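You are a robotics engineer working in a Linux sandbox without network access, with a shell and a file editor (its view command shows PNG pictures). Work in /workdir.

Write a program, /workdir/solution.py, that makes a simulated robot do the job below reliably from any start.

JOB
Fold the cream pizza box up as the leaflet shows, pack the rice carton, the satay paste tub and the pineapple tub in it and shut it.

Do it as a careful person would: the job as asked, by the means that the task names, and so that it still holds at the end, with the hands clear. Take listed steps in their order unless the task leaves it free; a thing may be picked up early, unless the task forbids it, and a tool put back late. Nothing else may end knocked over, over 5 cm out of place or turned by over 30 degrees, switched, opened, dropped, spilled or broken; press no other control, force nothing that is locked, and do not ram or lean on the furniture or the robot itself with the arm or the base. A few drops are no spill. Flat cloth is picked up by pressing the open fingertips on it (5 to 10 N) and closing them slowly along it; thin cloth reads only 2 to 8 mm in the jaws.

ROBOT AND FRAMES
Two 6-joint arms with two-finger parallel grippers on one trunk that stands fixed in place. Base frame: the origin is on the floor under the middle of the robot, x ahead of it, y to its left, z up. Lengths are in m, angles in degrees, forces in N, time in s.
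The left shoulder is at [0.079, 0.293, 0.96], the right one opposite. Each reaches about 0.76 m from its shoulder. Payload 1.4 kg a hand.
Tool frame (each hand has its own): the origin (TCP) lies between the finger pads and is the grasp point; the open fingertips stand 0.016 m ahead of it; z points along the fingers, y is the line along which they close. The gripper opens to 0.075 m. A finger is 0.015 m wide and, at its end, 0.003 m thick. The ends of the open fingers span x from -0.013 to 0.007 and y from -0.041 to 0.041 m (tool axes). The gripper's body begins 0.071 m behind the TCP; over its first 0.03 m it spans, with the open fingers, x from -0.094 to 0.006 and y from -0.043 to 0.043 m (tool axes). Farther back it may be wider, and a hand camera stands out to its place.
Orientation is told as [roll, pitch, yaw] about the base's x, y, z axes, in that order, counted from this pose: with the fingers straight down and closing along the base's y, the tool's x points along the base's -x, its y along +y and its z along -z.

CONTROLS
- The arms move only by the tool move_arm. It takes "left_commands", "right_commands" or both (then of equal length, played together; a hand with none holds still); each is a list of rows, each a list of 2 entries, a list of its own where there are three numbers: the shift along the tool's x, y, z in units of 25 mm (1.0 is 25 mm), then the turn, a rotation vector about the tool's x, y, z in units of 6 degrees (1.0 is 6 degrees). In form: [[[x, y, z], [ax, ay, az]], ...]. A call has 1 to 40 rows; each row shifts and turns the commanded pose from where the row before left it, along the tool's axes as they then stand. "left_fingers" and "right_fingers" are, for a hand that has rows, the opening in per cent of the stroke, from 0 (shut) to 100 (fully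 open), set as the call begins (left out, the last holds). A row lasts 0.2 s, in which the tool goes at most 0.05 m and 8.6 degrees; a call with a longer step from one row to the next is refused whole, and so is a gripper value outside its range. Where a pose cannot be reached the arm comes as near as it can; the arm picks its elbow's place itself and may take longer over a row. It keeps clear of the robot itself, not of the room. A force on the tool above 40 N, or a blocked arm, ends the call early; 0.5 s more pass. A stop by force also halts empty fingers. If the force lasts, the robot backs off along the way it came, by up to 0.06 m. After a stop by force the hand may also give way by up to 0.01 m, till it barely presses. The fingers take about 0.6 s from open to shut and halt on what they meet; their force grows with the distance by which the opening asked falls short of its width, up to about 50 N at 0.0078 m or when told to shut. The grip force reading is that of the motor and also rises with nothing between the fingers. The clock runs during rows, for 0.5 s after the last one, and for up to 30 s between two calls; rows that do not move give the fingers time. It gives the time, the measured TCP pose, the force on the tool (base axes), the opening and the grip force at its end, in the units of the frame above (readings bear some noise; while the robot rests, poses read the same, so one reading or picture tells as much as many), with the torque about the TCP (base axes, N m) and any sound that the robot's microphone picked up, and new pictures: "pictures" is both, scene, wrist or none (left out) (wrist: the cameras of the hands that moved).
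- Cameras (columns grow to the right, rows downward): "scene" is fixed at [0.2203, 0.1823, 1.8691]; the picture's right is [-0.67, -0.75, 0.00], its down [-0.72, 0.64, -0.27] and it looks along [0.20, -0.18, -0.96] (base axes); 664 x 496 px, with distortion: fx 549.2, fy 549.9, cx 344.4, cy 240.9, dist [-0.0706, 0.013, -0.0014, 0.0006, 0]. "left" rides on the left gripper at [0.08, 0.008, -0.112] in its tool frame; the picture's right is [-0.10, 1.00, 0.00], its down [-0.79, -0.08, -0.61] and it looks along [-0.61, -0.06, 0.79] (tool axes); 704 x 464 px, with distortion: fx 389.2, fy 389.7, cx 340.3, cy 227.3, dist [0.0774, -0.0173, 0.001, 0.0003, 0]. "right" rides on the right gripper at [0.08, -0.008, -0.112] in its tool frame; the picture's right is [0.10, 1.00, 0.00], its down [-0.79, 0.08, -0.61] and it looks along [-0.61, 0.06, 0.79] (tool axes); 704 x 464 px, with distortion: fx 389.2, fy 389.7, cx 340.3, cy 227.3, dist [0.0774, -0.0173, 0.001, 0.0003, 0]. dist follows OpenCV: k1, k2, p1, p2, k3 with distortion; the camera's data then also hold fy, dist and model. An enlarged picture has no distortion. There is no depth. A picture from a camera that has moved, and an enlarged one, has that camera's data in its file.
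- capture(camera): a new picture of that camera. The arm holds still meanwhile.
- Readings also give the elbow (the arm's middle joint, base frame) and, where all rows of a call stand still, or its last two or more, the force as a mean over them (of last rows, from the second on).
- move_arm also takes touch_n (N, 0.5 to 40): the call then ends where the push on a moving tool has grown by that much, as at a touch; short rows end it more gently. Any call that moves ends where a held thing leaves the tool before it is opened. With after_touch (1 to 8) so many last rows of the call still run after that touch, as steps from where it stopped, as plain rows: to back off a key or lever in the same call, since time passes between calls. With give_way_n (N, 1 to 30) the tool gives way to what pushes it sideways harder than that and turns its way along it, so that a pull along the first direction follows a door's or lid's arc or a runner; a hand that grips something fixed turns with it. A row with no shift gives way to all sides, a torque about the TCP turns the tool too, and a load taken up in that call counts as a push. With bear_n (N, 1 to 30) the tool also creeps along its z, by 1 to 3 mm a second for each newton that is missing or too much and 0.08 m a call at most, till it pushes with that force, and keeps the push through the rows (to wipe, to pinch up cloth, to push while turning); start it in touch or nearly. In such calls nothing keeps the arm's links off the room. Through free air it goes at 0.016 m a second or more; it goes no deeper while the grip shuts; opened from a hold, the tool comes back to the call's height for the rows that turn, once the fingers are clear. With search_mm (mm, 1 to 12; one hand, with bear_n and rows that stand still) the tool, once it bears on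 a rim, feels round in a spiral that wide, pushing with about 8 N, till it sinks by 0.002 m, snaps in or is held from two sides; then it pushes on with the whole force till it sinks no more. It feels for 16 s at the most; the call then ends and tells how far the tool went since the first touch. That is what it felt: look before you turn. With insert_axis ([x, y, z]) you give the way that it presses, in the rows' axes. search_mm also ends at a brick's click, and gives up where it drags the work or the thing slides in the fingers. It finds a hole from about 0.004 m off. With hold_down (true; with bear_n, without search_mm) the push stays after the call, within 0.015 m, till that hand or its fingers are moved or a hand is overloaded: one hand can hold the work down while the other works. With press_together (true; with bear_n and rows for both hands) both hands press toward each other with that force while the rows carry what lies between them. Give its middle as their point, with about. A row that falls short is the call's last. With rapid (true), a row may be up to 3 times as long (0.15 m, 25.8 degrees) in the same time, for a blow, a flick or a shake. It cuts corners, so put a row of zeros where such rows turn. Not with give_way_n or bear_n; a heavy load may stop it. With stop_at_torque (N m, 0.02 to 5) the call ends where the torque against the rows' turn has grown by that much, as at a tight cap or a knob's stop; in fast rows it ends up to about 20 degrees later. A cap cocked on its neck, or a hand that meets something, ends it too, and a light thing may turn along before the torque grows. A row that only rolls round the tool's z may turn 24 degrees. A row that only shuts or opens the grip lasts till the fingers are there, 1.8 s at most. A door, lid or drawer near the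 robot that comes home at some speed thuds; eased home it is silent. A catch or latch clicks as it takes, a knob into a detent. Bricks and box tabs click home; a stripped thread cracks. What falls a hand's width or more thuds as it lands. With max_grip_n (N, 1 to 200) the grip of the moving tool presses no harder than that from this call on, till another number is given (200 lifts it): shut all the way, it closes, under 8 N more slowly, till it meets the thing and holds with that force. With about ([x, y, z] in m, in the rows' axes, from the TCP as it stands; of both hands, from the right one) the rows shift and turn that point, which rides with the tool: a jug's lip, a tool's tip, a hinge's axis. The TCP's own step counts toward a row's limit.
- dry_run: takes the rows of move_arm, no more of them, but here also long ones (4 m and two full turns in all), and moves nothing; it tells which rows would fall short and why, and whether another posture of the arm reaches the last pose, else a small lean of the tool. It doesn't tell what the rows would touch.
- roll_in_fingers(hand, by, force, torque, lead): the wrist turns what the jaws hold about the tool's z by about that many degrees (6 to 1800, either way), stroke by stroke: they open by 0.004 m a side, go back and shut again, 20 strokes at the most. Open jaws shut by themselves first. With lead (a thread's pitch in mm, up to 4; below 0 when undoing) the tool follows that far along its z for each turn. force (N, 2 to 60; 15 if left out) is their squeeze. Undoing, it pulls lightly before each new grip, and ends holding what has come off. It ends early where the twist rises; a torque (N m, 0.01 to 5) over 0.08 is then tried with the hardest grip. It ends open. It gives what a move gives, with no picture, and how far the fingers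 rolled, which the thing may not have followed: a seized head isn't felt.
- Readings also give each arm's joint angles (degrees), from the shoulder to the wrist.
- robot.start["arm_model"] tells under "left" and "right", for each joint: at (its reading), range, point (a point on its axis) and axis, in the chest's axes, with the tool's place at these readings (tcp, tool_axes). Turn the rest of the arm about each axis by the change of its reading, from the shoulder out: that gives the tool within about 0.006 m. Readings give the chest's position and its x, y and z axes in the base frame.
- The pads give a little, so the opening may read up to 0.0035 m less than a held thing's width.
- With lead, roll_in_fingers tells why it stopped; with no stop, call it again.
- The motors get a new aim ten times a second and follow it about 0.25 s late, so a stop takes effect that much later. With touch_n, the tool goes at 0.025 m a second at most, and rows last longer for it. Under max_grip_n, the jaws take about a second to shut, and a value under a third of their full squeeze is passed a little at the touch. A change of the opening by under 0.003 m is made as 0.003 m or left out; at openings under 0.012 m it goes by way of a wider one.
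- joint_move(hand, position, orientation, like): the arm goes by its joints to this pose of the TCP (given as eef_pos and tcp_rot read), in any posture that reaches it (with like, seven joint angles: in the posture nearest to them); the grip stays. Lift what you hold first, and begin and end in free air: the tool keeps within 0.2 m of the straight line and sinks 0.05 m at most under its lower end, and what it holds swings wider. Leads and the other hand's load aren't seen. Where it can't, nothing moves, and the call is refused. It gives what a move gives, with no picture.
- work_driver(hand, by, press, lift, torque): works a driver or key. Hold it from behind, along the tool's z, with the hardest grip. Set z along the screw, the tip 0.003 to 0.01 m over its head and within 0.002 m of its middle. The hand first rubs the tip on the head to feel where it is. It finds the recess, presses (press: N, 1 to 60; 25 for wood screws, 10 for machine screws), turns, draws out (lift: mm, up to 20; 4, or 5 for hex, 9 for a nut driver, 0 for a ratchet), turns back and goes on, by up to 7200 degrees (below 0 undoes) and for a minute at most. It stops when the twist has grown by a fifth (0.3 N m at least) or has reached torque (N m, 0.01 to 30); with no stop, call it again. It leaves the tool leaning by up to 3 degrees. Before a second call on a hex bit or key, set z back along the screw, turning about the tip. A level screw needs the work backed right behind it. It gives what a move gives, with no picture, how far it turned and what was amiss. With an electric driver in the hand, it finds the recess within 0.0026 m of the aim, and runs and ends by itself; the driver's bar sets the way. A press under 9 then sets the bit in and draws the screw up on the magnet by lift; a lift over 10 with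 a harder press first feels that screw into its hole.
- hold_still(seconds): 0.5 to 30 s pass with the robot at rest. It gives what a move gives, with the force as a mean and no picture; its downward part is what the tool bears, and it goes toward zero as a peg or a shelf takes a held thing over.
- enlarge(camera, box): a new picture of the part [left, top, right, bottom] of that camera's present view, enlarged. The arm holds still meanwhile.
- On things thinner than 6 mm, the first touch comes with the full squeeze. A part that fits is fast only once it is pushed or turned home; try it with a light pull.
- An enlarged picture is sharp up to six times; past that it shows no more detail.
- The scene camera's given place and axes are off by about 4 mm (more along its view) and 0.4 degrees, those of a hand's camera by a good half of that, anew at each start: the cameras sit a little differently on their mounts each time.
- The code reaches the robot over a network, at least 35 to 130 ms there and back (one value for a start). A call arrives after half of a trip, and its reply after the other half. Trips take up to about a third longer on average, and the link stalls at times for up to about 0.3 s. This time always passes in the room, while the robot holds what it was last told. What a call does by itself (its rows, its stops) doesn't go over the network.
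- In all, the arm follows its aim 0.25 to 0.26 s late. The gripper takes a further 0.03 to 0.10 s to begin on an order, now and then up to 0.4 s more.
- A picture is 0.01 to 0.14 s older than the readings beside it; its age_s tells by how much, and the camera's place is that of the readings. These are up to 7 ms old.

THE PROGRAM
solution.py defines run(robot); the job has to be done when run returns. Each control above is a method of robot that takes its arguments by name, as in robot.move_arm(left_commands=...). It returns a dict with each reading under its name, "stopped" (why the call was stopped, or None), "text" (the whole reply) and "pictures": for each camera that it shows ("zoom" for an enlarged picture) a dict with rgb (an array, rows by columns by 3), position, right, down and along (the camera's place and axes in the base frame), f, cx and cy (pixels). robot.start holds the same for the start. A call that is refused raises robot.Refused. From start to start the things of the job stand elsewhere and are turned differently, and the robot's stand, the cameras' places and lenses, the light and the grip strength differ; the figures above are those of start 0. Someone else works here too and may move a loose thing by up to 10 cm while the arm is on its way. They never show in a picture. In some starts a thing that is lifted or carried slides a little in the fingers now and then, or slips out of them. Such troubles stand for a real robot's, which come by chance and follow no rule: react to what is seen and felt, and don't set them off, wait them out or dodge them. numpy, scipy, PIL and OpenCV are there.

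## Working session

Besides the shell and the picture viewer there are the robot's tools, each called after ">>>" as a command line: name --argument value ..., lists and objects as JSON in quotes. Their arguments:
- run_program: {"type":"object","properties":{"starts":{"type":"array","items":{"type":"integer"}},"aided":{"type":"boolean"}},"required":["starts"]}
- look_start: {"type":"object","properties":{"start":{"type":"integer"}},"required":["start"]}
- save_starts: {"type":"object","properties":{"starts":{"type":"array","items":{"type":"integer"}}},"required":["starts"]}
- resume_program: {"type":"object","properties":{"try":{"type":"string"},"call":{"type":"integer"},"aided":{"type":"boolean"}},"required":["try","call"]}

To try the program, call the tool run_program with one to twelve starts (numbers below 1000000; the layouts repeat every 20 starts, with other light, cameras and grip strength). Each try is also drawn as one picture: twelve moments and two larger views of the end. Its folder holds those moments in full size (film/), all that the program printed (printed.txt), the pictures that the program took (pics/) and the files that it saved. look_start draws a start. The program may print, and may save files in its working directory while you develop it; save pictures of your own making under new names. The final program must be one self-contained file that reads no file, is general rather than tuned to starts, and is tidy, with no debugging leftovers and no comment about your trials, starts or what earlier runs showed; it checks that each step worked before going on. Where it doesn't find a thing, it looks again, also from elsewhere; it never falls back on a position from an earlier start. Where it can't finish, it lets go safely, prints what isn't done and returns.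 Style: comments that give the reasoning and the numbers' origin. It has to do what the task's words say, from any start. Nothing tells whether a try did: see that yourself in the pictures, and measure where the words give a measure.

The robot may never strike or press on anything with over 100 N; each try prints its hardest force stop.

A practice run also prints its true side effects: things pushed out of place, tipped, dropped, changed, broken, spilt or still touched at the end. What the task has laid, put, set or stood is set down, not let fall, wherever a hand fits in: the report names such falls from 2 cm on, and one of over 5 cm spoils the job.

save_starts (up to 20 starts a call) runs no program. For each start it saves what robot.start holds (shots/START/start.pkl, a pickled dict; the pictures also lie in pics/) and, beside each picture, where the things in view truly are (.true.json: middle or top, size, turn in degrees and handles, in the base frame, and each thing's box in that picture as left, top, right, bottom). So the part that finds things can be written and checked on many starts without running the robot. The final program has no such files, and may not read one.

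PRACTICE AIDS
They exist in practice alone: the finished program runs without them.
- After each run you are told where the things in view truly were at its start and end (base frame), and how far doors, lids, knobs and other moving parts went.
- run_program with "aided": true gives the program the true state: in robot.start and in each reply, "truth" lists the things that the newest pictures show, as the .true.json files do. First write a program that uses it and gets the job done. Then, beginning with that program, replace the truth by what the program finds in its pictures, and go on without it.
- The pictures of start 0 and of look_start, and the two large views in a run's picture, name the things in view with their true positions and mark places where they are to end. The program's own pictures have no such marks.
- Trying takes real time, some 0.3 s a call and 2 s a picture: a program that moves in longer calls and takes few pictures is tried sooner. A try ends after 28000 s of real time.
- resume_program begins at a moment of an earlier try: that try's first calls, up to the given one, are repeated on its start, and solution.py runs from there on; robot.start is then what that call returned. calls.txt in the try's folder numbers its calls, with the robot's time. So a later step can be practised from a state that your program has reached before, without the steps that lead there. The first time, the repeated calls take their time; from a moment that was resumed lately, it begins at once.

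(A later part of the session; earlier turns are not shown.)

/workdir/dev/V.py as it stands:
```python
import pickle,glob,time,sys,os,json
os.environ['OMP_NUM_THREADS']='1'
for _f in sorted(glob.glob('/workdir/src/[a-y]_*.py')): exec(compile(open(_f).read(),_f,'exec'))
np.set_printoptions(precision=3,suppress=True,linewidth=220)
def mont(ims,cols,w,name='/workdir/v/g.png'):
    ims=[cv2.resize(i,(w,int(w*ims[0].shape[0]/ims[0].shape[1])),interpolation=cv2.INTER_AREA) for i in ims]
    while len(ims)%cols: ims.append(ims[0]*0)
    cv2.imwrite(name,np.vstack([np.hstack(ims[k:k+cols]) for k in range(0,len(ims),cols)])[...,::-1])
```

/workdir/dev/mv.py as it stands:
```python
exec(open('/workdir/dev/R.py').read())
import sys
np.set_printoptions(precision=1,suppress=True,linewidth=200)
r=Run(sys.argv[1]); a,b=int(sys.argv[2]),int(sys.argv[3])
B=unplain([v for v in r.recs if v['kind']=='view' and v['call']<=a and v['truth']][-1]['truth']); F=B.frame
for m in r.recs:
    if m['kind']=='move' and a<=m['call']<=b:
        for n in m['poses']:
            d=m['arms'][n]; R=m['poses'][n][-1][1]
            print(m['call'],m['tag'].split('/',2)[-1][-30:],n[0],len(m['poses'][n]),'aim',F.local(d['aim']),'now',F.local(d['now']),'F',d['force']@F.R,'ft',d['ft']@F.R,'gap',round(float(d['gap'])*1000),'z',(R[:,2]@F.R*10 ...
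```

```bash
cd /workdir && python3 dev/mv.py 103_start34 766 778 | cut -c1-200; sed -n 770,777p runs/103_start34/calls.txt | cut -c1-250; grep -l "held thing left" runs/*/printed.txt | head -20; grep -c "held thing left" runs/*/log.txt | grep -v ':0'
```

```text
767 hover_over/approach/go/play r 8 aim [ -67.9 -288.9   92. ] now [ -67.9 -289.7   90.9] F [0. 0. 0.] ft [3.3 0.2 0. ] gap 75 z [ 3.2 -2.6 -9.1] x [-6.9  5.9 -4.1]
769 play r 2 aim [ -58.3 -292.4   55. ] now [ -58.4 -293.1   56.1] F [0. 0. 0.] ft [-1.6 -0.4  0.4] gap 75 z [ 3.2 -2.6 -9.1] x [-6.9  5.9 -4.1]
770 settle/play r 1 aim [ -58.3 -292.4   55. ] now [ -59.4 -292.9   54.4] F [0. 0. 0.] ft [0.3 0.5 0.3] gap 75 z [ 3.2 -2.6 -9.1] x [-6.9  5.9 -4.1]
771 settle/play r 1 aim [ -58.3 -292.4   55. ] now [ -59.3 -291.8   53.7] F [0. 0. 0.] ft [-0.5  0.9 -0.2] gap 75 z [ 3.2 -2.5 -9.1] x [-7.   5.9 -4.1]
772 play r 4 aim [ -58.3 -292.4   22. ] now [ -58.7 -292.5   22.6] F [0. 0. 0.] ft [-0.5  0.9  0.8] gap 75 z [ 3.2 -2.5 -9.1] x [-7.   5.9 -4.1]
773 grip/push/play r 4 aim [ -58.3 -292.4   22. ] now [ -59.7 -292.2   21.2] F [0. 0. 0.] ft [ 0.3 -1.4  1.4] gap 51 z [ 3.2 -2.5 -9.1] x [-7.   5.9 -4.1]
774 play r 4 aim [ -58.3 -292.4   92. ] now [ -62.8 -292.9   86.8] F [0. 0. 0.] ft [-0.6 -0.3 -0.5] gap 51 z [ 3.2 -2.5 -9.1] x [-7.   5.9 -4.1]
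775 carry_over/go/play r 8 aim [-33.1 -29.4  86. ] now [ -22.  -137.   118.5] F [0. 0. 0.] ft [ 0.7  0.9 -0.4] gap 33 z [ 4.2  0.1 -9.1] x [-9.1  0.3 -4.2]
776 play l 1 aim [-74.7 374.1 232.8] now [-74.7 374.1 232.8] F [0. 0. 0.] ft [ 0.3 -0.7  0. ] gap 75 z [ 2.6  0.9 -9.6] x [-9.1 -3.1 -2.8]
777 grip/push/play l 4 aim [-74.7 374.1 232.8] now [-74.7 374.1 232.8] F [0. 0. 0.] ft [-1.4 -1.1 -0.3] gap 75 z [ 2.6  0.9 -9.6] x [-9.1 -3.1 -2.8]
778 play l 6 aim [-82.2 371.6 291.7] now [-83.1 371.9 291.2] F [0. 0. 0.] ft [-0.6 -0.9 -1.4] gap 75 z [ 2.6  0.9 -9.6] x [-9.1 -3.1 -2.8]
770 1121.3 s move_arm
771 1122.1 s move_arm
772 1123.5 s move_arm
773 1126.8 s move_arm
774 1128.2 s move_arm
775 1130.1 s move_arm
776 1130.9 s move_arm
777 1132.2 s move_arm
runs/074_start0/printed.txt
runs/099_start3/printed.txt
runs/101_start13/printed.txt
runs/103_start34/printed.txt
runs/044_start14/log.txt:2
runs/045_start14/log.txt:4
runs/046_start14/log.txt:2
runs/050_start14/log.txt:8
runs/053_start14/log.txt:2
runs/074_start0/log.txt:9
runs/094_start10/log.txt:1
runs/094_start14/log.txt:1
runs/099_start0/log.txt:1
runs/099_start2/log.txt:1
runs/099_start3/log.txt:6
runs/101_start13/log.txt:2
runs/101_start17/log.txt:2
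runs/101_start18/log.txt:1
runs/101_start9/log.txt:1
runs/102_start10/log.txt:1
runs/102_start8/log.txt:1
runs/102_start9/log.txt:1
runs/103_start27/log.txt:1
runs/103_start32/log.txt:1
runs/103_start34/log.txt:2
```

```bash
cd /workdir && dev/lg 103_start21 640 | cut -c1-200 | head -60; python3 dev/mv.py 103_start21 818 844 | cut -c1-200
```

```text
===== 103_start21
  -> 405,103,-0  -> 405,103,-0 B35
[655 983] fold_wing 1
[655 983] carry [0.4 0.055 55. 10.]  -> 394,50,55,10  |fe++9  -> 394,50,55,10 w+88 fl-7 |fe++10
[681 1031] fold_wing -1
[681 1031] carry [0.42 0.08 35. 15.]  -> 417,74,34,14  |fe-+7 fe++11  -> 419,75,34,14 fl-2 w-88 |fe++10
[708 1074] fold_flap
[708 1074] carry [0.42 0.092 0. 0.]  -> 416,92,-0  -> 416,92,-0 fl70
[748 1125] park  -> 417,92,-0 B29
[757 1137] pack rice carton
[778 1165] pack satay paste tub  -> 417,93,-0
[798 1190] pack pineapple tub  -> 417,93,-0  |s--7  -> 417,93,-0  |fe++7
[824 1216] shut
[842 1246] !! shutting the lid: the lid jams
[842 1246] back_off  -> 434,81,-12 B44 L19
[855 1273] shut
[855 1273] park
[855 1273] take_tray (25, 0)
[865 1288] carry [0.39 0.105 0. 0.]  -> 389,105,-0 I95  -> 388,105,-0  |fe++7  -> 388,105,-0  |fe++7
[900 1334] !! shutting the lid: the lid jams
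[900 1334] back_off  -> 406,92,-12 w-82
[913 1357] shut
[913 1357] park
[913 1357] take_tray (25, 0)
[923 1373] carry [0.36 0.105 0. 0.]  -> 361,103,-0  -> 361,103,-0 T84  -> 361,103,-0  |fe-+7
[959 1424] !! shutting the lid: the lid jams
[959 1424] back_off  -> 381,93,-14 w-76
[972 1444] shut
[972 1444] park
[972 1444] take_tray (25, 0)  -> 381,93,-13
[982 1459] carry [0.38 0.105 0. 0.]  -> 378,104,-0  |fe-+8  -> 378,104,-0  |T+18  -> 378,104,-0  |T+18 fe-+7
[1017 1507] !! shutting the lid: the lid jams
[1017 1507] back_off  -> 395,95,-11  |T+18
[1031 1534] Traceback (most recent call last):    File "solution.py", line 3070, in run
    File "solution.py", line 2916, in close
    File "solution.py", line 2840, in insist
    raise GiveUp(what)
    <run_path>.GiveUp: shutting the lid

[1031 1534] END real 2014 cpu 175 mem 375 true [0.395 0.095 -11.133 0.] F89 T84 I95 B44 L21 fl70 s-89 fe-90 be-92 w-75 s+89 fe+90 be+93 w+88
818 play r 5 aim [ 35.  -32.1  86. ] now [ 34.  -31.3  78.8] F [0. 0. 0.] ft [ 0.6  0.7 -0.8] gap 59 z [ 4.7 -0.4 -8.8] x [-8.8 -0.1 -4.7]
820 glance/visit/go/play r 1 aim [ 34.  -31.3  98.8] now [ 35.2 -32.6  92. ] F [0. 0. 0.] ft [ 1.8  2.4 -1.3] gap 59 z [ 4.7 -0.5 -8.8] x [-8.8 -0.1 -4.7]
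821 glance/visit/go/play r 7 aim [-13.8 -48.7  97.1] now [-14.9 -47.9  93.1] F [0. 0. 0.] ft [2.2 1.4 0.5] gap 75 z [ 0.9  3.5 -9.3] x [-7.1 -6.4 -3.1]
825 approach/go/play r 8 aim [ -14.  -101.1   78. ] now [ -12.3 -101.2   78.7] F [0. 0. 0.] ft [-2.3 -0.7  1.3] gap 0 z [-0.8  4.7 -8.8] x [-9.9  0.2  1. ]
826 approach/go/play r 1 aim [ -14.  -101.1   68. ] now [ -12.1 -100.7   68.9] F [0. 0. 0.] ft [-1.5 -0.6  0.2] gap 0 z [-0.8  4.7 -8.8] x [-9.9  0.2  1. ]
829 play r 2 aim [-14.  -99.1  28. ] now [-12.3 -98.   29.5] F [0. 0. 0.] ft [ 0.  -0.7  0.6] gap 0 z [-0.8  4.7 -8.8] x [-9.9  0.2  1. ]
830 settle/play r 1 aim [-14.  -99.1  28. ] now [-12.5 -98.9  28.8] F [0. 0. 0.] ft [-0.6 -0.2 -0.1] gap 0 z [-0.9  4.7 -8.8] x [-9.9  0.2  1.1]
831 settle/play r 1 aim [-14.  -99.1  28. ] now [-14.7 -98.6  27.5] F [0. 0. 0.] ft [ 2.5  1.7 -0.7] gap 0 z [-0.9  4.7 -8.8] x [-9.9  0.1  1.1]
832 play r 2 aim [-14.  -93.1  28. ] now [-14.6 -92.5  28.5] F [-0.   0.5 -0. ] ft [-2.4 -1.4  0.9] gap 0 z [-0.9  4.8 -8.7] x [-9.9  0.1  1.1]
833 approach/go/play l 11 aim [ 10.3 306.4 120.6] now [  6.8 304.6 120.2] F [0. 0. 0.] ft [-1.3 -1.4  0.1] gap 0 z [ 2.8 -6.5 -7.1] x [-9.6 -1.8 -2.1]
834 play l 3 aim [ 25.8 265.4  79.6] now [ 23.6 266.5  82.5] F [0. 0. 0.] ft [0.5 1.6 0.1] gap 0 z [ 2.8 -6.5 -7. ] x [-9.6 -1.8 -2.2]
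835 settle/play l 1 aim [ 25.8 265.4  79.6] now [ 25.4 266.   79.4] F [0. 0. 0.] ft [-0.2 -1.2  0. ] gap 0 z [ 2.8 -6.5 -7. ] x [-9.6 -1.9 -2.1]
836 play l 7 aim [ 25.9 225.  121.5] now [ 25.7 222.5 119.6] F [ 0.  -0.4  0.4] ft [ 0.9  1.  -0.4] gap 0 z [ 2.9 -6.6 -6.9] x [-9.6 -1.9 -2.1]
836 play r 7 aim [-14.  -93.1  28. ] now [-14.5 -92.4  28.1] F [-0.   0.5 -0. ] ft [-0.2 -0.5 -0.4] gap 0 z [-0.9  4.8 -8.7] x [-9.9  0.1  1.1]
837 play l 8 aim [ 25.9 164.1 150.5] now [ 26.2 162.8 151.5] F [ 0.  -0.9  0.4] ft [ 2.5  2.  -0.5] gap 0 z [ 3.  -6.7 -6.8] x [-9.5 -1.9 -2.3]
837 play r 8 aim [-14.  -93.1  28. ] now [-14.5 -92.3  28.1] F [-0.   0.6 -0. ] ft [-1.2 -0.3 -0.1] gap 0 z [-0.9  4.8 -8.7] x [-9.9  0.1  1.1]
838 play l 8 aim [ 25.9 109.3 152.9] now [ 26.9 107.7 152.5] F [ 0.  -1.4  0.1] ft [ 1.   0.3 -0.4] gap 0 z [ 3.  -6.7 -6.7] x [-9.5 -2.  -2.3]
838 play r 8 aim [-14.  -93.1  28. ] now [-14.9 -90.4  28.7] F [-0.  1. -0.] ft [ 0.  -0.9 -0.3] gap 0 z [-0.9  4.9 -8.7] x [-9.9  0.1  1.1]
839 play l 5 aim [ 25.9  70.8 140.8] now [ 24.   70.8 140.6] F [ 0.  -1.8 -0.4] ft [ 0.8  1.1 -0.1] gap 0 z [ 3.1 -6.7 -6.7] x [-9.5 -2.  -2.4]
839 play r 5 aim [-14.  -93.1  28. ] now [-15.1 -89.4  29.2] F [-0.   1.2 -0. ] ft [-1.1 -0.3  0.1] gap 0 z [-0.9  4.9 -8.7] x [-9.9  0.1  1.1]
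840 play l 4 aim [ 26.   42.6 126. ] now [ 27.2  44.5 126.6] F [ 0.  -1.7 -1. ] ft [-1.2  1.6 -0.5] gap 0 z [ 3.2 -6.1 -7.2] x [-9.5 -1.9 -2.6]
840 play r 4 aim [-14.  -93.1  28. ] now [-15.1 -89.4  29.2] F [-0.   1.2 -0. ] ft [-0.7 -1.   0.4] gap 0 z [-0.9  4.9 -8.7] x [-9.9  0.1  1.1]
841 play l 4 aim [ 26.   19.3 108.4] now [ 27.7  25.3 113.6] F [ 0.  -1.3 -1.5] ft [-3.1  4.9  4.7] gap 0 z [ 3.2 -4.8 -8.2] x [-9.5 -1.6 -2.7]
841 play r 4 aim [-14.  -93.1  28. ] now [-14.9 -89.9  29. ] F [-0.   0.9 -0. ] ft [ 0.7 -1.3  0.5] gap 0 z [-0.9  4.9 -8.7] x [-9.9  0.1  1.1]
842 play l 5 aim [26.   2.8 84.3] now [ 47.1   7.4 112. ] F [ 0.  -0.8 -1.8] ft [-3.5  7.3 12.8] gap 0 z [ 3.1 -3.6 -8.8] x [-9.5 -1.2 -2.9]
842 play r 5 aim [-14.  -93.1  28. ] now [-16.  -97.   26.6] F [-0.   0.5 -0. ] ft [-0.4 -2.3  0.7] gap 0 z [-0.9  4.8 -8.7] x [-9.9  0.1  1.1]
843 play l 5 aim [ 47.1   7.4 112. ] now [ 48.5  10.  115. ] F [0. 0. 0.] ft [-0.2  1.6  2.1] gap 0 z [ 4.1 -3.7 -8.4] x [-9.1 -1.5 -3.8]
844 play l 6 aim [ 36.8  18.5 167.9] now [ 34.8  20.1 162.9] F [0. 0. 0.] ft [-0.   0.2 -0.6] gap 0 z [ 4.1 -3.7 -8.4] x [-9.1 -1.5 -3.8]
```

View /workdir/runs/103_start21/film.png

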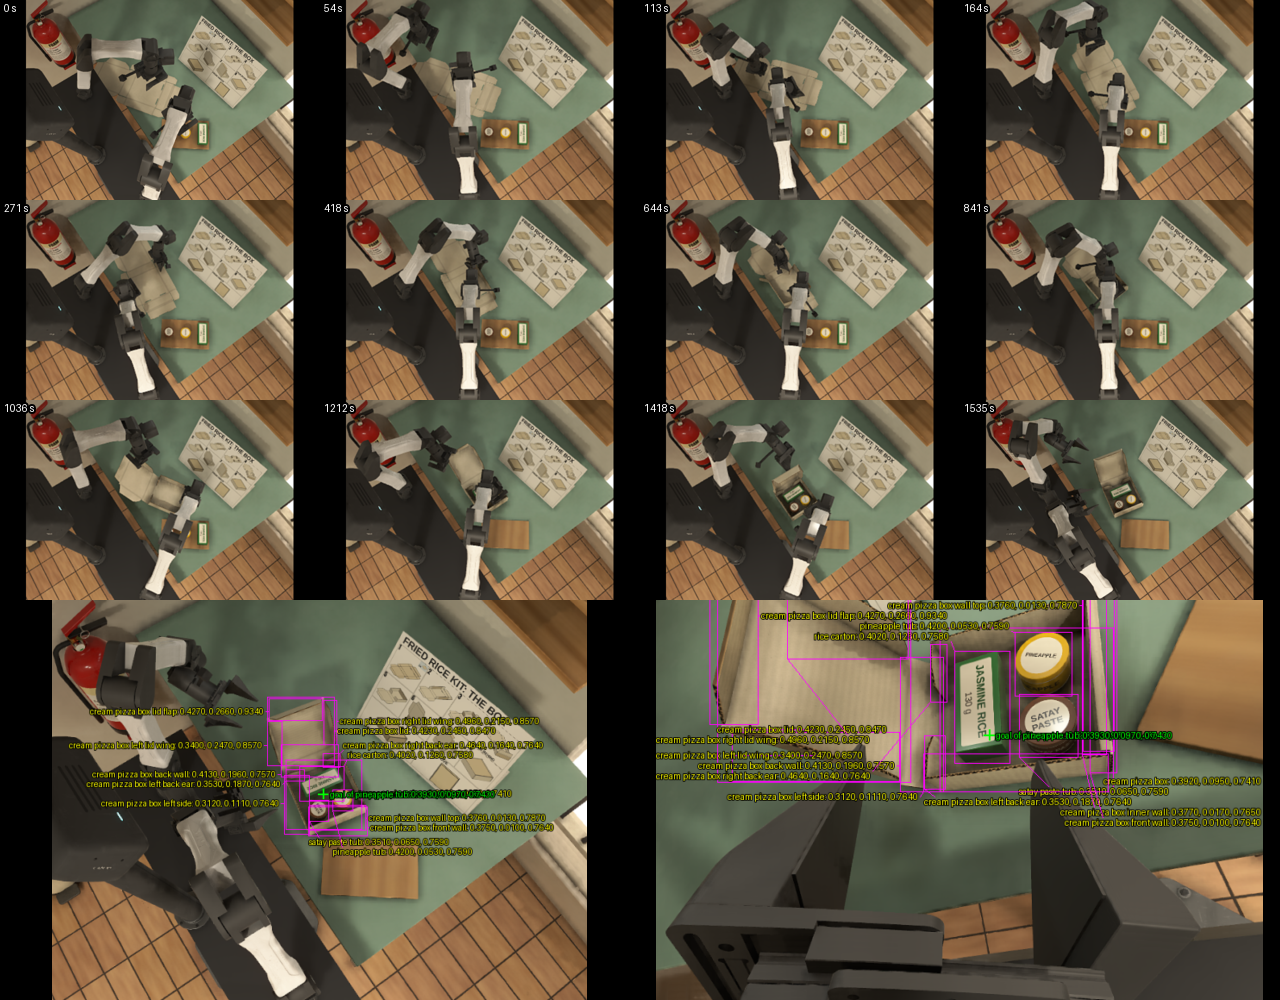

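```bash
cd /workdir && cat dev/R.py | head -60; sed -n 1,200p dev/hook.py | cut -c1-170 | head -150
```

```text
# offline access to recorded runs
exec(open('/workdir/dev/V.py').read()); exec(open('/workdir/dev/lay.py').read())
import zlib
def unplain(b): return b and Box(Frame(*b[0]),b[1])
class Run:
    def __init__(s,name):
        s.dir=sorted(glob.glob(f'/workdir/runs/{name}*'),key=len)[0]; s.name=s.dir.split('/')[-1]; s.recs=[]; f=open(s.dir+'/rec.pkl','rb')
        while True:
            try: s.recs.append(pickle.load(f))
            except EOFError: break
        s.views={r['call']:r for r in s.recs if r['kind']=='view'}; s.tracks=[r for r in s.recs if r['kind']=='track']
        s.files={}
        pics=sorted((p for p in glob.glob(s.dir+'/pics/*.png') if not os.path.basename(p).startswith('000')),key=lambda p:int(os.path.basename(p).split('_')[0]))
        seq=[r for r in s.recs if r['kind']=='view' or r['kind']=='move' and r.get('film')]
        for p,r in zip(pics[-len(seq):],seq):
            if r['kind']=='view': s.files[r['call']]=p
    def view(s,call):
        r=s.views[call]; rgb=cv2.imread(s.files[call])[...,::-1].copy(); cam=Camera(dict(r['lens'],rgb=rgb),r['position'],r['R'])
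        op=np.unpackbits(np.frombuffer(zlib.decompress(r['open']),np.uint8))[:rgb.shape[0]*rgb.shape[1]].reshape(rgb.shape[:2])>0
        cam.cover=lambda *a: ~op
        v=View(cam,[],r['tint']); del cam.cover; v.rec=r; v.name=r['name']; return v
def draw(v,boxes=(),cols=((255,0,0),(0,255,0),(0,128,255)),cam=None,gain=None,mask=True):
    im=v.camera.picture['rgb'].astype(float); im=np.clip(im*(gain or 200/np.percentile(im,97)),0,255).astype(np.uint8)
    if mask: im[~v.open]//=2
    for b,c in zip(boxes,cols):
        pts,px,n,o,_=contour(b,cam or v.camera,CREASES); ok=o&in_sight(v,b,pts,px)
        for p in px[ok]: cv2.circle(im,(int(p[0]*4),int(p[1]*4)),4,c,-1,shift=2)
    return im

import io
class Un(pickle.Unpickler):
    def persistent_load(s,i): return globals()[i[1]] if i[0]=='c' else s.robot if i[0]=='robot' else np.broadcast_to(np.uint8(0),i[1])
def state(run,call,robot=None):
    r=[x for x in run.recs if x['kind']=='state' and x['call']==call][-1]; u=Un(io.BytesIO(zlib.decompress(r['data']))); u.robot=robot; return u.load()[0]

class _Arm:
    def __init__(s,name): s.name=name; s.side=SIDE[name]; s.told=Foot(s.side)
def calibrated(run,call,errors):
    """a view taken with zero errors, under the errors found afterwards"""
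    v=run.view(call); s=Shot.__new__(Shot); s.told=v.camera; s.q=v.rec['q']; s.arm=_Arm(v.name) if v.name in SIDE else None
    v.camera=s.camera(errors[{'left':0,'right':1}.get(v.name,2)]); return v
def room_views(r):
    cal=[x for x in r.recs if x['kind']=='cal'][0]
    first=[calibrated(r,c,cal['errors']) for c in r.views if c<=cal['call'] and 'calibrate' in r.views[c]['tag']]
    return cal,first,[r.view(c) for c in r.views if 'find_room' in r.views[c]['tag']]


# ================================================================ development hook
import pickle,builtins,time,inspect,traceback,io,zlib,base64,resource
TRUTH_NAME={'side-':'left side','side+':'right side','front':'front wall','top':'wall top','inner':'inner wall','back':'back wall','lid':'lid','flap':'lid flap',
 'front ear-':'left front ear','front ear+':'right front ear','back ear-':'left back ear','back ear+':'right back ear','wing-':'left lid wing','wing+':'right lid wing'}
SHORT={'side-':'s-','side+':'s+','front':'F','top':'T','inner':'I','back':'B','lid':'L','flap':'fl','front ear-':'fe-','front ear+':'fe+','back ear-':'be-','back ear+':'b
np.set_printoptions(precision=3,suppress=True,linewidth=220)
def log(*a):
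    with open('log.txt','a') as f: builtins.print(f'[{H.calls} {H.t:.0f}]',*a,file=f)
def print(*a): builtins.print(*a); log('!!',*a)
def where(): return '/'.join(f.function for f in inspect.stack(0)[::-1] if f.filename==inspect.currentframe().f_code.co_filename and f.function not in ('<lambda>','insist
class Hook:
    def __init__(s): s.calls=0; s.t=0; s.T={}; s.stamp={}; s.gauge=(np.eye(3),np.zeros(3)); s.stage=0; s.nviews=0; s.jump={}
    def note(s,r):
        s.t=r.get('t',s.t); t=r.get('truth')
        if t:
            for x in (t['things'] if isinstance(t,dict) else t): s.T[x['name']]=x; s.stamp[x['name']]=s.calls
H=Hook()
class Proxy:
    def __init__(s,robot): s._r=robot; s.start=robot.start; s.Refused=robot.Refused; H.note(robot.start)
    def __getattr__(s,name):
        f=getattr(s._r,name)
        def call(**k):
            H.calls+=1
            r=f(**k); H.note(r)
            odd=[l for l in r.get('text','').splitlines() if l.startswith('heard') or 'short by' in l or 'out of reach' in l]
            if r.get('stopped') or odd: log('   ~',where(),r.get('stopped'),[o[:150] for o in odd])
            return r
        return call
def true_frame():
    b=H.T.get('cream pizza box')
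    if not b: return None
    c,yaw,tilt=A(b['centre']),b['yaw'],b['tilt']
    P={n:A(H.T['cream pizza box '+TRUTH_NAME[n]]['pivot']) for n in ('side-','side+','front','back') if H.stamp.get('cream pizza box '+TRUTH_NAME[n],-9)>=H.stamp['cream p
    if len(P)==4:
        u,v=P['side+']-P['side-'],P['back']-P['front']; y2=np.degrees(np.arctan2(u[1]-v[0],u[0]+v[1])); yaw+=np.clip((y2-yaw+180)%360-180,-.5,.5)
        tilt=np.degrees(np.arcsin(v[2]/norm(v))) if abs(v[2])>.0011 else 0
    F=Frame(0,0,yaw,tilt); return Frame(*(c-F.at(0,0,1.5))[:2],yaw,tilt)
def gauged(F):
    R,o=H.gauge; return Frame(*(R@A([*F.place[:2],0])+o)[:2],F.place[2]+np.degrees(np.arctan2(R[1,0],R[0,0])),F.place[3])
def true_box():
    F=true_frame()
    return F and Box(gauged(F),{n:H.T.get('cream pizza box '+t,{}).get('now',0) for n,t in TRUTH_NAME.items()})
def true_item(name):
    t=H.T.get(name); return t and gauged(Frame(*t['centre'][:2],t['yaw']))
def show(box): return f"{box.frame.place} "+' '.join(f'{SHORT[n]}{box[n]:.0f}' for n in CREASES if abs(box[n])>=1.5)
def plain(box): return box and (box.frame.place,dict(box.angles))
def record(d):
    with open('rec.pkl','ab') as f: pickle.dump(d,f)
_take=Bench.take
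def take(self,arm=None,of=None):
    v=_take(self,arm,of); v.call=H.calls; c=v.camera
    record(dict(kind='view',call=H.calls,name=arm.name if arm else 'scene' if of is None else 'zoom',lens={k:x for k,x in c.picture.items() if k!='rgb'},position=c.positi
        items={i.name:(true_item(i.name).place,H.T[i.name]['foot_top_z'],H.T[i.name]['tilt'],H.stamp[i.name]) for i in self.room.items if i.name in H.T}))
    return v
Bench.take=take
_play=Rig._play
def play(self,poses,options):
    first={a.name:a.command for a in self.arms}; tag=where()
    try: return _play(self,poses,options)
    finally:
        call=H.calls; film=None
        if FILM and not tag.endswith('/go') and 'settle' not in tag and (FILM==1 or any(w in tag for w in FILM.split(','))):
            self.robot.capture(camera='scene'); film=plain(true_box()); B=true_box()
            log('     .',tag.split('/')[-1],*[f'{a.name[0]} aim {B.frame.local(a.aim.point).round()} now {B.frame.local(a.now().point).round()} F {(a.read("ft_force")@B.f
        record(dict(kind='move',call=call,tag=tag,first=first,poses={a.name:w for a,w in poses.items()},options=options,text=self.reply['text'] if 'short' in self.reply['
            arms={a.name:dict(aim=a.aim.point,force=a.aim.force,now=a.now().point,q=a.joints(),ft=a.read('ft_force'),gap=a.read('finger_gap'),trim=a.trim) for a in self.a
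Rig._play=play
_cal=Bench.calibrate
def calibrate(self,count,rough):
    views=_cal(self,count,rough); F,G=true_frame(),self.box.frame
    if F:
        R=turn(UP,G.place[2]-F.place[2]); H.gauge=R,G.origin-R@F.origin
    log('calibrated',len(self.sightings),'blank',G.place,'true',F and F.place); record(dict(kind='cal',call=H.calls,errors=[self.left.errors,self.right.errors,self.scene_
    return views
Bench.calibrate=calibrate
_room=Bench.find_room
def find_room(self,views):
    _room(self,views); r=self.room; log('room edge',r.edge.place,'leaflet',r.leaflet.place,'board',r.board.place,[i.frame and i.frame.place for i in r.items],'true',[true
Bench.find_room=find_room
_spot=Bench.spot
def spot(self,item,view,*a):
    ok=_spot(self,item,view,*a); t=true_item(item.name); log('  spot',item.name,ok,item.frame and item.frame.place,'true',t and t.place,H.T.get(item.name,{}).get('foot_to
    if CHEAT and t: item.frame=t; return True
    return ok
Bench.spot=spot
_track=Bench.track
def track(self,views,box,doubts):
    T=true_box(); record(dict(kind='track',call=H.calls,views=[v.call for v in views],box=plain(box),doubts=doubts,truth=plain(T),tag=where(),held=bool(self.grip),stamp={
    if CHEAT: log('  true',show(T)); return T
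    t0=time.process_time(); got=_track(self,views,box,doubts)
    if T:
        d=got.frame.place-T.frame.place
        log('  true',show(T),f'| err {d[0]*1000:.1f} {d[1]*1000:.1f} {d[2]:.1f} {d[3]:.1f}',' '.join(f'{SHORT[n]}{got[n]-T[n]:+.0f}' for n in CREASES if abs(got[n]-T[n])>
    else: log('  seen',show(got))
    return got
Bench.track=track
_confirm=Bench.confirm
def confirm(self,arm):
    n=H.calls; before=self.box
    try: _confirm(self,arm)
    finally:
        T=true_box(); d=T and norm(T.frame.at(block((-80,80),(-80,80),(0,)))-before.frame.at(block((-80,80),(-80,80),(0,)))).max()
        record(dict(kind='confirm',call=H.calls,views=list(range(n+1,H.calls+1)),box=plain(before),truth=plain(T),tag=where()))
        if T and d>.004: log('  confirm: truly off by',round(d*1000))
    if CHEAT and T and d>.006: raise Moved('the box has been moved')
Bench.confirm=confirm
_find=Bench.find
def find(self,item):
    log('  find',item.name)
    if not CHEAT: return _find(self,item)
    self.take(); item.frame=true_item(item.name); item.foot=H.T[item.name]['foot_top_z'][0]
Bench.find=find
class Pk(pickle.Pickler):
    def persistent_id(s,o):
        if isinstance(o,type) and globals().get(o.__name__) is o: return ('c',o.__name__)
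        if isinstance(o,Proxy): return ('robot',)
        if isinstance(o,np.ndarray) and o.ndim==3 and o.dtype==np.uint8: return ('rgb',o.shape)
class Un(pickle.Unpickler):
    def persistent_load(s,i): return globals()[i[1]] if i[0]=='c' else s.robot if i[0]=='robot' else np.broadcast_to(np.uint8(0),i[1])
def save(bench):
    f=io.BytesIO(); Pk(f).dump((bench,H.__dict__)); record(dict(kind='state',call=H.calls,data=zlib.compress(f.getvalue())))
def timed(name):
    f=globals()[name]
    def g(bench,*a,**k):
        if name not in ('slide','carry','back_off','take_tray','let_go'): save(bench)
        return f(bench,*a,**k)
    globals()[name]=g
for nm in 'slide tip_blank raise_side fold_ear rock_tray curl_front lock_front raise_lid fold_wing fold_flap carry fetch pack park shut back_off take_tray let_go'.split()
def run(robot):
    robot=Proxy(robot); t0=time.time()
    if STATE:
        u=Un(io.BytesIO(zlib.decompress(base64.b64decode(STATE)))); u.robot=robot; bench,h=u.load(); H.__dict__.update(h); bench.rig.reply=robot.start; bench.__dict__.set
    else: bench=Bench(robot)
    try:
        for H.stage in range(H.stage,min(len(STAGES),UNTIL)):
            save(bench); log('STAGE',STAGES[H.stage].__name__); STAGES[H.stage](bench)
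    except Exception:
        log(traceback.format_exc()[-1500:])
    log('END real',round(time.time()-t0),'cpu',round(time.process_time()),'mem',resource.getrusage(0).ru_maxrss//1000,'true',true_box() and show(true_box()))
```

```bash
cd /workdir && cat src/b_box.py src/l_lid.py
```

```text
# ----------------------------------------------------------------------------------------------------- the box
# The blank's die line, measured in enlarged pictures (mm, flat frame). "-" is the side at x < 0.

CARD = 3.0                  # thickness, mm
WALL = 45.0                 # from a wall's crease to its top, mm


class Panel:
    """One flat piece of the blank: it turns about axis through pivot, and folds up for angles above 0."""

    def __init__(self, parent, pivot, axis, outline):
        self.parent, self.pivot, self.axis, self.outline = parent, A([*pivot, CARD / 2]), axis, A(outline, float)
        along = unit(np.roll(self.outline, -1, 0) - self.outline)
        self.normals = np.c_[along[:, 1], -along[:, 0]]
        self.offsets = dot(self.normals, self.outline)
        low, high = self.outline.min(0), self.outline.max(0)
        inner = np.stack(grid(*(np.arange(a + 3.5, b, 8) for a, b in zip(low, high))), -1)
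        self.inner = inner[self.depth(inner) > 0]
        rim = [np.linspace(a, b, int(norm(b - a) / 4) + 1, endpoint=False)
               for a, b in zip(self.outline, np.roll(self.outline, -1, 0))]
        points = np.vstack([self.inner] + rim)
        self.points = np.c_[points, np.full(len(points), CARD / 2)]

    def depth(self, flat):
        """How far these points lie inside the outline (below 0: outside)."""
        return (self.offsets - flat[..., :2] @ self.normals.T).min(-1)


def _panels():
    def mirrored(half):
        return half + [(-x, y) for x, y in half[::-1]]

    panels = {
        'base': Panel(None, (0, 0), X, mirrored([(81.5, -86.5), (81.5, 86.5)])),
        'front': Panel('base', (0, -86.5), -X, mirrored([(83, -131.5), (83, -92), (81.5, -86.5)])),
        'top': Panel('front', (0, -131.5), -X, mirrored([(78.7, -138.5), (78.7, -131.5)])),
        'inner': Panel('top', (0, -138.5), -X, mirrored([(75.8, -181.5), (78.7, -138.5)])),
        'back': Panel('base', (0, 86.5), X, mirrored([(81.5, 86.5), (81.5, 131.5)])),
        'lid': Panel('back', (0, 131.5), X, mirrored([(77.5, 131.5), (77.5, 294.6)])),
        'flap': Panel('lid', (0, 294.6), X, mirrored([(72, 294.6), (60.5, 331)]))}
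    for s, mark in ((-1, '-'), (1, '+')):
        def sided(points):
            return [(s * x, y) for x, y in points][::s]

        panels['side' + mark] = Panel('base', (s * 81.5, 0), -s * Y, sided(
            [(81.5, -83.5), (126.3, -83.5), (126.3, 83.5), (81.5, 83.5)]))
        panels['front ear' + mark] = Panel('side' + mark, (0, -83.3), -X, sided(
            [(84.5, -142), (115, -142), (124.7, -122), (124.7, -83.5), (84.5, -83.5)]))
        panels['back ear' + mark] = Panel('side' + mark, (0, 83.3), X, sided(
            [(84.5, 83.5), (124.7, 83.5), (124.7, 115.5), (115, 135.3), (84.5, 135.3)]))
        panels['wing' + mark] = Panel('lid', (s * 77, 0), -s * Y, sided(
            [(77, 138), (84.5, 139.3), (92, 144.3), (99, 152.5), (106.5, 164.3), (113.7, 178.7), (113.7, 273),
             (77, 286.7)]))
    return panels


PANELS = _panels()
CREASES = list(PANELS)[1:]
MARK = {-1: '-', 1: '+'}


def family(name):
    """A panel and all that hang on it."""
    return [name] + [n for child, panel in PANELS.items() if panel.parent == name for n in family(child)]


def apart_from(*names):
    return [n for n in PANELS if not any(n in family(name) for name in names)]


class Box:
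    """The box at one moment: its frame and the angle of each crease."""

    def __init__(self, frame, angles=None):
        self.frame, self.angles, self._placed = frame, {**dict.fromkeys(CREASES, 0.0), **(angles or {})}, {}

    def __getitem__(self, crease):
        return self.angles[crease]

    def bent(self, angles):
        return Box(self.frame, {**self.angles, **angles})

    def put(self, frame):
        return Box(frame, self.angles)

    def placed(self, name):
        """Axes and origin of the flat frame as it rides on this panel. Angles may be arrays: many boxes at once."""
        if name not in self._placed:
            panel = PANELS[name]
            if panel.parent:
                R, o = self.placed(panel.parent)
                Q = turn(panel.axis, self.angles[name])
                self._placed[name] = R @ Q, o + apply(R, panel.pivot - Q @ panel.pivot) / 1000
            else:
                self._placed[name] = self.frame.R, self.frame.origin
        return self._placed[name]

    def along(self, name, direction):
        return apply(self.placed(name)[0], np.asarray(direction, float))

    def at(self, name, flat):
        """Where a point of a panel is; flat z runs from 0 on the outer face to CARD on the inner one."""
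        return self.placed(name)[1] + self.along(name, flat) / 1000

    def cloud(self, names=PANELS):
        return np.vstack([self.at(n, PANELS[n].points) for n in names])

    def raised(self, names=PANELS):
        """The points that stand higher than flat card: what a hand could run into."""
        points = self.cloud(names)
        return thinned(points[points[:, 2] > TABLE + 0.005], 0.005)

    def solids(self):
        return [self.at(n, np.c_[p.outline, np.full(len(p.outline), CARD / 2)]) for n, p in PANELS.items()]

    def hides(self, eye, points, names=PANELS):
        """Whether one of these panels lies between the eye and each point; card within 2 mm of a point is its own."""
        hidden = np.zeros(points.shape[:-1], bool)
        for name in names:
            R, o = self.placed(name)
            a, b = (eye - o) @ R * 1000 - UP * CARD / 2, (points - o) @ R * 1000 - UP * CARD / 2
            behind = (a[..., 2] * b[..., 2] < 0) & (abs(b[..., 2]) > 2)
            a, b = np.broadcast_to(a, b.shape)[behind], b[behind]
            hidden[behind] |= PANELS[name].depth(a + (b - a) * col(a[:, 2] / (a[:, 2] - b[:, 2]))) > -1
        return hidden


def _edges():
    """For each panel, points 4 mm apart on its cut edges and on its own crease, the direction from each into the
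    panel, and which of them are on the crease. Slits, and the inner wall's two tabs, are left out."""
    edges = {}
    for name in CREASES:
        panel, rows = PANELS[name], []
        for a, b, n in zip(panel.outline, np.roll(panel.outline, -1, 0), panel.normals):
            count = int(norm(b - a) / 4)
            for p in a + (b - a) * col((np.arange(count) + 0.5) / max(count, 1)):
                crease = norm(np.cross(A([*p, CARD / 2]) - panel.pivot, panel.axis)) < 0.6
                slit = any(other.depth(p + n * d) > 0 for other in PANELS.values() for d in (1, 2.5, 4))
                if crease or not (slit or (p[1] < -181 and 25 < abs(p[0]) < 65)):
                    rows.append((*p, CARD / 2, *-n, 0, crease))
        edges[name] = A(rows)[:, :3], A(rows)[:, 3:6], A(rows)[:, 6] > 0
    return edges


EDGES = _edges()



# ------------------------------------------------------------------------------------------------ folding the lid
# The right hand holds the finished tray by its double front wall, and turns it to where the left can work.

GRIPS = ((25, 0), (30, -45), (15, 0), (32, -15), (38, -45), (15, -45))      # lean, and place along the wall (mm)
LID_YAWS = (0, 9, -9, 18)


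def grip_pose(frame, grip):
    lean, x = grip
    return frame.at(x, -83, 20), axes(frame.ex * sind(lean) - frame.ez * cosd(lean), -frame.ex)


def holding(bench, frames, grip):
    """The right hand's way while it holds the front wall of the tray in these frames."""
    points, R = grip_pose(Frame(*A([frame.place for frame in frames]).T), grip)
    return Ways(bench.right, bench.room, R[None], TIP, points, -7 * UP, 0.0, 0.038, 0.05 * UP, (-1, 0.05 * UP))


def plan_grip(bench, box):
    return cheapest(*(holding(bench, [box.frame], grip) for grip in GRIPS)),


def beside_grip(bench, box, grip, ways):
    return pair([(ways, holding(bench, [box.frame], grip))])[0]


def carry_frames(bench, box, goal, grip):
    """The frames on a clear way to the goal: straight, or by a corner at which only the turn is left or done, or
    tipped so that the lid passes over the trunk's plate, which leaves more room to turn in."""
    here, there = box.frame.place, goal.place
    level = [here, [*there[:2], *here[2:]], [*here[:2], *there[2:]], [there[0], *here[1:]],
             [there[0], here[1], *there[2:]]]
    tipped = [[[x - nearer, y, yaw, 20] for x, y, yaw, _ in (here, there)] for nearer in (0, 0.015, 0.03)]
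    for corners in [[corner] for corner in level] + tipped:
        stops = [box.frame, *(Frame(*corner) for corner in corners), goal]
        legs = list(zip(stops, stops[1:]))
        frames = [frame for leg in legs for frame in between(*leg, 0.015)[:-1]] + [goal]
        if all(sweeps_clear(bench, box.put(a), b) for a, b in legs) and len(holding(bench, frames, grip).cost):
            return frames
    raise NoWay('the tray cannot be taken there')


def leeway(arm, points, R):
    """How far the arm is from its joints' limits (degrees) and, less 5, from the robot's body (mm)."""
    q, margin = ik(arm.foot, points - R @ TIP, R)
    free = margin > 0
    capsules = Posture(arm.told, arm.as_read(q[free])).capsules(0.02)
    margin[free] = np.minimum(margin[free], 1000 * body_gap(capsules) + 5)
    return margin


def station(bench, box, grip, plan, yaws, tilts, left_leeway, failed):
    """The best place for a step to which the tray can be taken with this grip; it may be where it is."""
    def reached(_, there):
        found = plan(bench, there, grip)
        carry_frames(bench, box, there.frame, grip)
        return found

    def strain(frames):
        margin = leeway(bench.right, *grip_pose(frames, grip))
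        if left_leeway:
            margin = np.minimum(margin, left_leeway(box.put(frames)))
        return np.where(margin > 6, 0.6 * np.maximum(22 - margin, 0), np.inf)

    cheapest(holding(bench, [box.frame], grip))
    here = [(box.frame, 0)] if box.frame.place[3] in tilts and fits(bench, box, 0.003) else []
    candidates = chain(here, places(bench, box, yaws, tilts, 0.1, strain=strain))
    return best_place(bench, box, reached, candidates, 25, 4, failed)


def held_plan(bench, plan, yaws=LID_YAWS, tilts=(0,), left_leeway=None, failed=()):
    """The plan for a step on the held tray, which is first gripped anew and taken elsewhere if need be. The tray
    comes to stand a little otherwise than foreseen; if that spoils the plan, up to two more places are tried."""
    if bench.grip and norm(bench.box.frame.local(bench.held_at.at(0, -83, 0)) - [0, -83, 0]) > 20:
        let_go(bench)
    if not bench.grip:
        try:
            plan_grip(bench, bench.box)
        except NoWay:
            make_way_for(bench, plan_grip, bench.box.frame.place[2:3])
    for grip in dict.fromkeys([bench.grip or GRIPS[0], *GRIPS]):
        with suppress(NoWay):
            start = bench.held_at if grip == bench.grip else level_place(bench)
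            goal = station(bench, bench.box.put(start), grip, plan, yaws, tilts, left_leeway, failed)
            break
    else:
        raise NoWay('there is no place for the tray where the arms can do it')
    if grip != bench.grip:
        let_go(bench)
        take_tray(bench, grip)
    if goal is not start:
        carry(bench, goal)
    try:
        return plan(bench, bench.box, grip)
    except NoWay:
        if len(failed) == 2:
            raise
        return held_plan(bench, plan, yaws, tilts, left_leeway, (*failed, goal))


def take_tray(bench, grip):
    way = cheapest(holding(bench, [bench.box.frame], grip))
    arm, aim = way.arm, way.aims[0]
    bench.approach(way)
    bench.confirm(arm)
    arm.move(aim.off(0.032 * UP))
    arm.settle()
    arm.move(aim.off(), step=0.01)
    if not 0.006 < arm.grip(0.0, max_grip_n=30) < 0.016:        # the double wall is 10 mm thick
        raise Setback('the front wall is not between the fingers')
    arm.move(aim, step=0.01)
    arm.busy, bench.grip, bench.held_at = True, grip, bench.box.frame


def carry(bench, goal):
    frames = carry_frames(bench, bench.box.put(bench.held_at), goal, bench.grip)
    way = cheapest(holding(bench, frames, bench.grip))
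    swept = np.vstack([bench.box.put(frame).raised() for frame in frames[::-2]])
    if (cKDTree(swept).query(beads(bench.left.bodies()[0]))[0] - BEAD_RADIUS).min() < ROOMY:
        bench.rest(bench.left, swept)
    bench.make_room(way)
    way.arm.move(*[aim.off(0.001 * UP) for aim in way.aims])
    way.arm.settle()
    way.arm.move(way.aims[-1])
    bench.box, bench.held_at = bench.box.put(goal), goal
    bench.look()


def level_place(bench):
    """The nearest place where the tray can stand on the table; tipped, its lid may reach over the trunk's plate."""
    if not (bench.grip and bench.held_at.place[3]):
        return Frame(*bench.box.frame.place[:3])
    box, (x, y, yaw, _) = bench.box.put(bench.held_at), bench.held_at.place
    others = islice(places(bench, box, yaw - np.arange(0, 50, 10), near=3), 0, 120, 3)
    for frame, _ in chain([(Frame(x, y, yaw), 0)], others):
        with suppress(NoWay):
            carry_frames(bench, box, frame, bench.grip)
            return frame
    raise NoWay('the tray cannot be set down')


def set_level(bench):
    if bench.grip and bench.held_at.place[3]:
        carry(bench, level_place(bench))


def let_go(bench):
    if bench.grip:
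        set_level(bench)
        way = cheapest(holding(bench, [bench.held_at], bench.grip))
        way.arm.move(way.aims[0].off())
        way.arm.grip(0.03, max_grip_n=200)
        way.arm.move(way.exit, step=0.015)
        way.arm.busy, bench.grip = False, None
        bench.look()


def lid_rise(box):
    """The angle by which the flap's edge stands up about the back wall's crease."""
    _, y, z = box.frame.local(box.at('flap', (0, 331, 1.5)))
    return np.degrees(np.arctan2(z - 1.5, y - 86.5))


def plan_lid(bench, box, grip):
    """A pad takes the flap's edge from below, and leads the lid past upright."""
    frame, start = box.frame, lid_rise(box)
    angles = np.r_[start, start + 2, steps(start + 5, 106, 7)]
    lifted = box.bent({'back': np.minimum(angles, 90), 'lid': np.maximum(angles - 90, 0), 'flap': 0.0})
    _, along, normal = np.moveaxis(lifted.placed('flap')[0], -1, 0)
    pads = Pads(-frame.ey, 0.035, (16,), (0, 15, 30))
    R, over = turn(frame.ex, -0.28 * (angles - start)) @ pads.R[:, None], col(np.clip((angles - 70) / 20, 0, 1))
    points = lifted.at('flap', (0, 331, 1)) + 0.014 * (R[..., 2] * (1 - over) - along * over)
    forces = normal * col(np.minimum(1.4, 0.12 * (angles - start))) - along * col(np.interp(angles, (30, 75), (3.5, 0)))
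    sprung = int(np.searchsorted(angles, 38))
    ways = Ways(bench.left, bench.room, R, pads.tip, points, forces, 0.1 * pads.lean, 0.035,
                0.03 * UP + AWAY * frame.ey, (sprung, 0.04 * UP + AWAY * frame.ey))
    return beside_grip(bench, box, grip, ways), sprung


def raise_lid(bench):
    way, sprung = held_plan(bench, plan_lid)
    out = bench.box.frame.ey
    catch_edge(bench, way, out, False)
    way.arm.move(*way.aims[1:], step=0.012)
    ease_back(way, sprung, out)
    bench.look({'back': (0, 34, 50), 'lid': (-4, 1, 25)})


def smoothest(margins, swings):
    """For each row of margins, the lid's swing to use: far from the joints' limits, and changing slowly from nil."""
    costs = np.maximum(20 - margins, 0) ** 2 + 1e4 * (margins < 5) + 0.5 * abs(swings)
    total, came_from, columns = costs[0] + 1e6 * (swings != 0), [], np.arange(len(swings))
    for row in costs[1:]:
        options = A([total, np.r_[total[1:], 1e9] + 3, np.r_[1e9, total[:-1]] + 3])
        came_from.append(columns + A([0, 1, -1])[options.argmin(0)])
        total = row + options.min(0)
    path = [total.argmin()]
    for row in came_from[::-1]:
        path.append(row[path[-1]])
    return A(path[::-1])


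# The lid is too soft to push a wing against, so the wing is pinched from its upper end and twisted about its crease.
# The left wrist has the range for that only with the tray turned and tipped so that the lid leans toward its shoulder.
# The hand has to lean outward for the inner finger to fit into the closing fold; where that takes too much room, the
# wing is first brought half way with a straighter hand.
WING_YAWS, WING_TILTS = (45, 35, 55, 25, 65, 15, 75), (0, 10, 15, 20)
FULL_TWIST, HALF_TWIST = (30, 168), (5, 112)        # the hand's lean, and how far the wing is bent
WING_GOOD = 80      # degrees from which a wing slides inside the side wall
WING_CLEAR = 0.04   # m by which the hand comes and goes along its fingers


def swung(box, swing):
    return box.bent({'back': box['back'] + 0.55 * swing, 'lid': box['lid'] + 0.45 * swing})


def twisting(box, s, angle, lean):
    """The fingertips' place and the tool's axes while they hold a wing at this angle."""
    across, along, normal = np.moveaxis(box.placed('lid')[0], -1, 0)
    wing = s * across * col(cosd(angle)) + normal * col(sind(angle))
    return box.at('lid', (s * 77, 264.5, 1.5)) + 0.029 * wing, axes(-along * cosd(lean) - wing * sind(lean), -wing)


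def wing_leeway(bench, box, s, lean, end):
    """A quick estimate of the left arm's leeway in a twist, for many places of the box."""
    start, *angles = np.linspace(box['wing' + MARK[s]], end, 4)
    points, R = twisting(box, s, start, lean)
    margins = [leeway(bench.left, points - back * R[..., 2], R) for back in (0, WING_CLEAR)]
    margins += [np.max([leeway(bench.left, *twisting(swung(box, swing), s, angle, lean)) for swing in (-12, 0, 12)], 0)
                for angle in angles]
    return np.min(margins, 0)


def plan_wing(bench, box, grip, s, lean, end):
    """The lid may be swung during the twist where that spares the wrist."""
    angles, swings = steps(box['wing' + MARK[s]], end, 8), np.arange(-24, 25, 6.)
    points, R = twisting(swung(box, swings), s, col(angles), lean)
    margins = leeway(bench.left, points, R)
    margins[:, [bench.room.box_gap(swung(box, swing)) < 0.008 for swing in swings]] = -20
    path = np.arange(len(angles)), smoothest(margins, swings)
    R, sprung = R[path], int(np.searchsorted(angles, 0.58 * (end - 14)))
    ways = Ways(bench.left, bench.room, R[None], TIP, points[path], NO_FORCE, 0.1 * abs(swings[path[1]]).mean(), 0.034,
                -WING_CLEAR * R[0, :, 2], (sprung, -WING_CLEAR * R[sprung, :, 2]))
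    return beside_grip(bench, box, grip, ways), sprung


def fold_wing(bench, s):
    def plan(twist):
        return held_plan(bench, lambda *at: plan_wing(*at, s, *twist), WING_YAWS, WING_TILTS,
                         lambda boxes: wing_leeway(bench, boxes, s, *twist))

    try:
        way, sprung = plan(FULL_TWIST)
    except NoWay:
        if bench.box['wing' + MARK[s]] > 45:
            raise
        way, sprung = plan(HALF_TWIST)
    pinch_card(bench, way)
    way.arm.move(*way.aims[1:], step=0.012, rest=5)
    way.arm.move(*way.aims[sprung:][::-1])
    way.arm.grip(0.026, rest=2)
    way.arm.move(way.exit, step=0.015)
    bench.look(lid_doubt(bench.box), {'wing' + MARK[s]: (-5, 75, 125)})


def lid_doubt(box, back=0.0):
    return {'back': (box['back'] - 16, box['back'] + back, box['back'] + 8),
            'lid': (box['lid'] - 6, box['lid'], box['lid'] + 6)}


def plan_flap(bench, box, grip):
    """The flap is pinched and turned over, with the lid laid back so that the wrist can follow it."""
    keys = A([[box['back'], box['lid'], box['flap']], [18, 6, max(50, box['flap'])], [14, 6, 132], [22, 10, 70]])
    states = np.vstack([keys[:1]] + [np.linspace(a, b, int(abs(b - a).max() / 8) + 2)[1:]
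                                     for a, b in zip(keys, keys[1:])])
    driven = box.bent(dict(zip(('back', 'lid', 'flap'), states.T)))
    side, lean, x = grid((-1, 1), (-40, -25, -12, 0, 12, 25, 40), (-30, 0, 30))
    z = heading(lean - 90)
    R = driven.placed('flap')[0] @ axes(z, col(side) * np.cross(UP, z))[:, None]
    points = driven.at('flap', np.c_[x, 307 + 0 * x, 1.5 + 0 * x][:, None])
    ways = Ways(bench.left, bench.room, R, TIP, points, NO_FORCE, 0.06 * abs(lean) + 0.02 * abs(x), 0.034,
                -0.06 * R[:, 0, :, 2], (-1, -0.06 * R[:, -1, :, 2]))
    return beside_grip(bench, box, grip, ways),


def fold_flap(bench):
    way, = held_plan(bench, plan_flap)
    pinch_card(bench, way)
    for first in range(1, len(way.aims), 3):
        way.arm.move(*way.aims[first:first + 3], step=0.012)
        way.arm.settle(1, 0.003)
    way.arm.grip(0.026, rest=2)
    way.arm.move(way.exit, step=0.015)
    bench.look(lid_doubt(bench.box, 21 - bench.box['back']), {'flap': (-10, 69, 110)})
```

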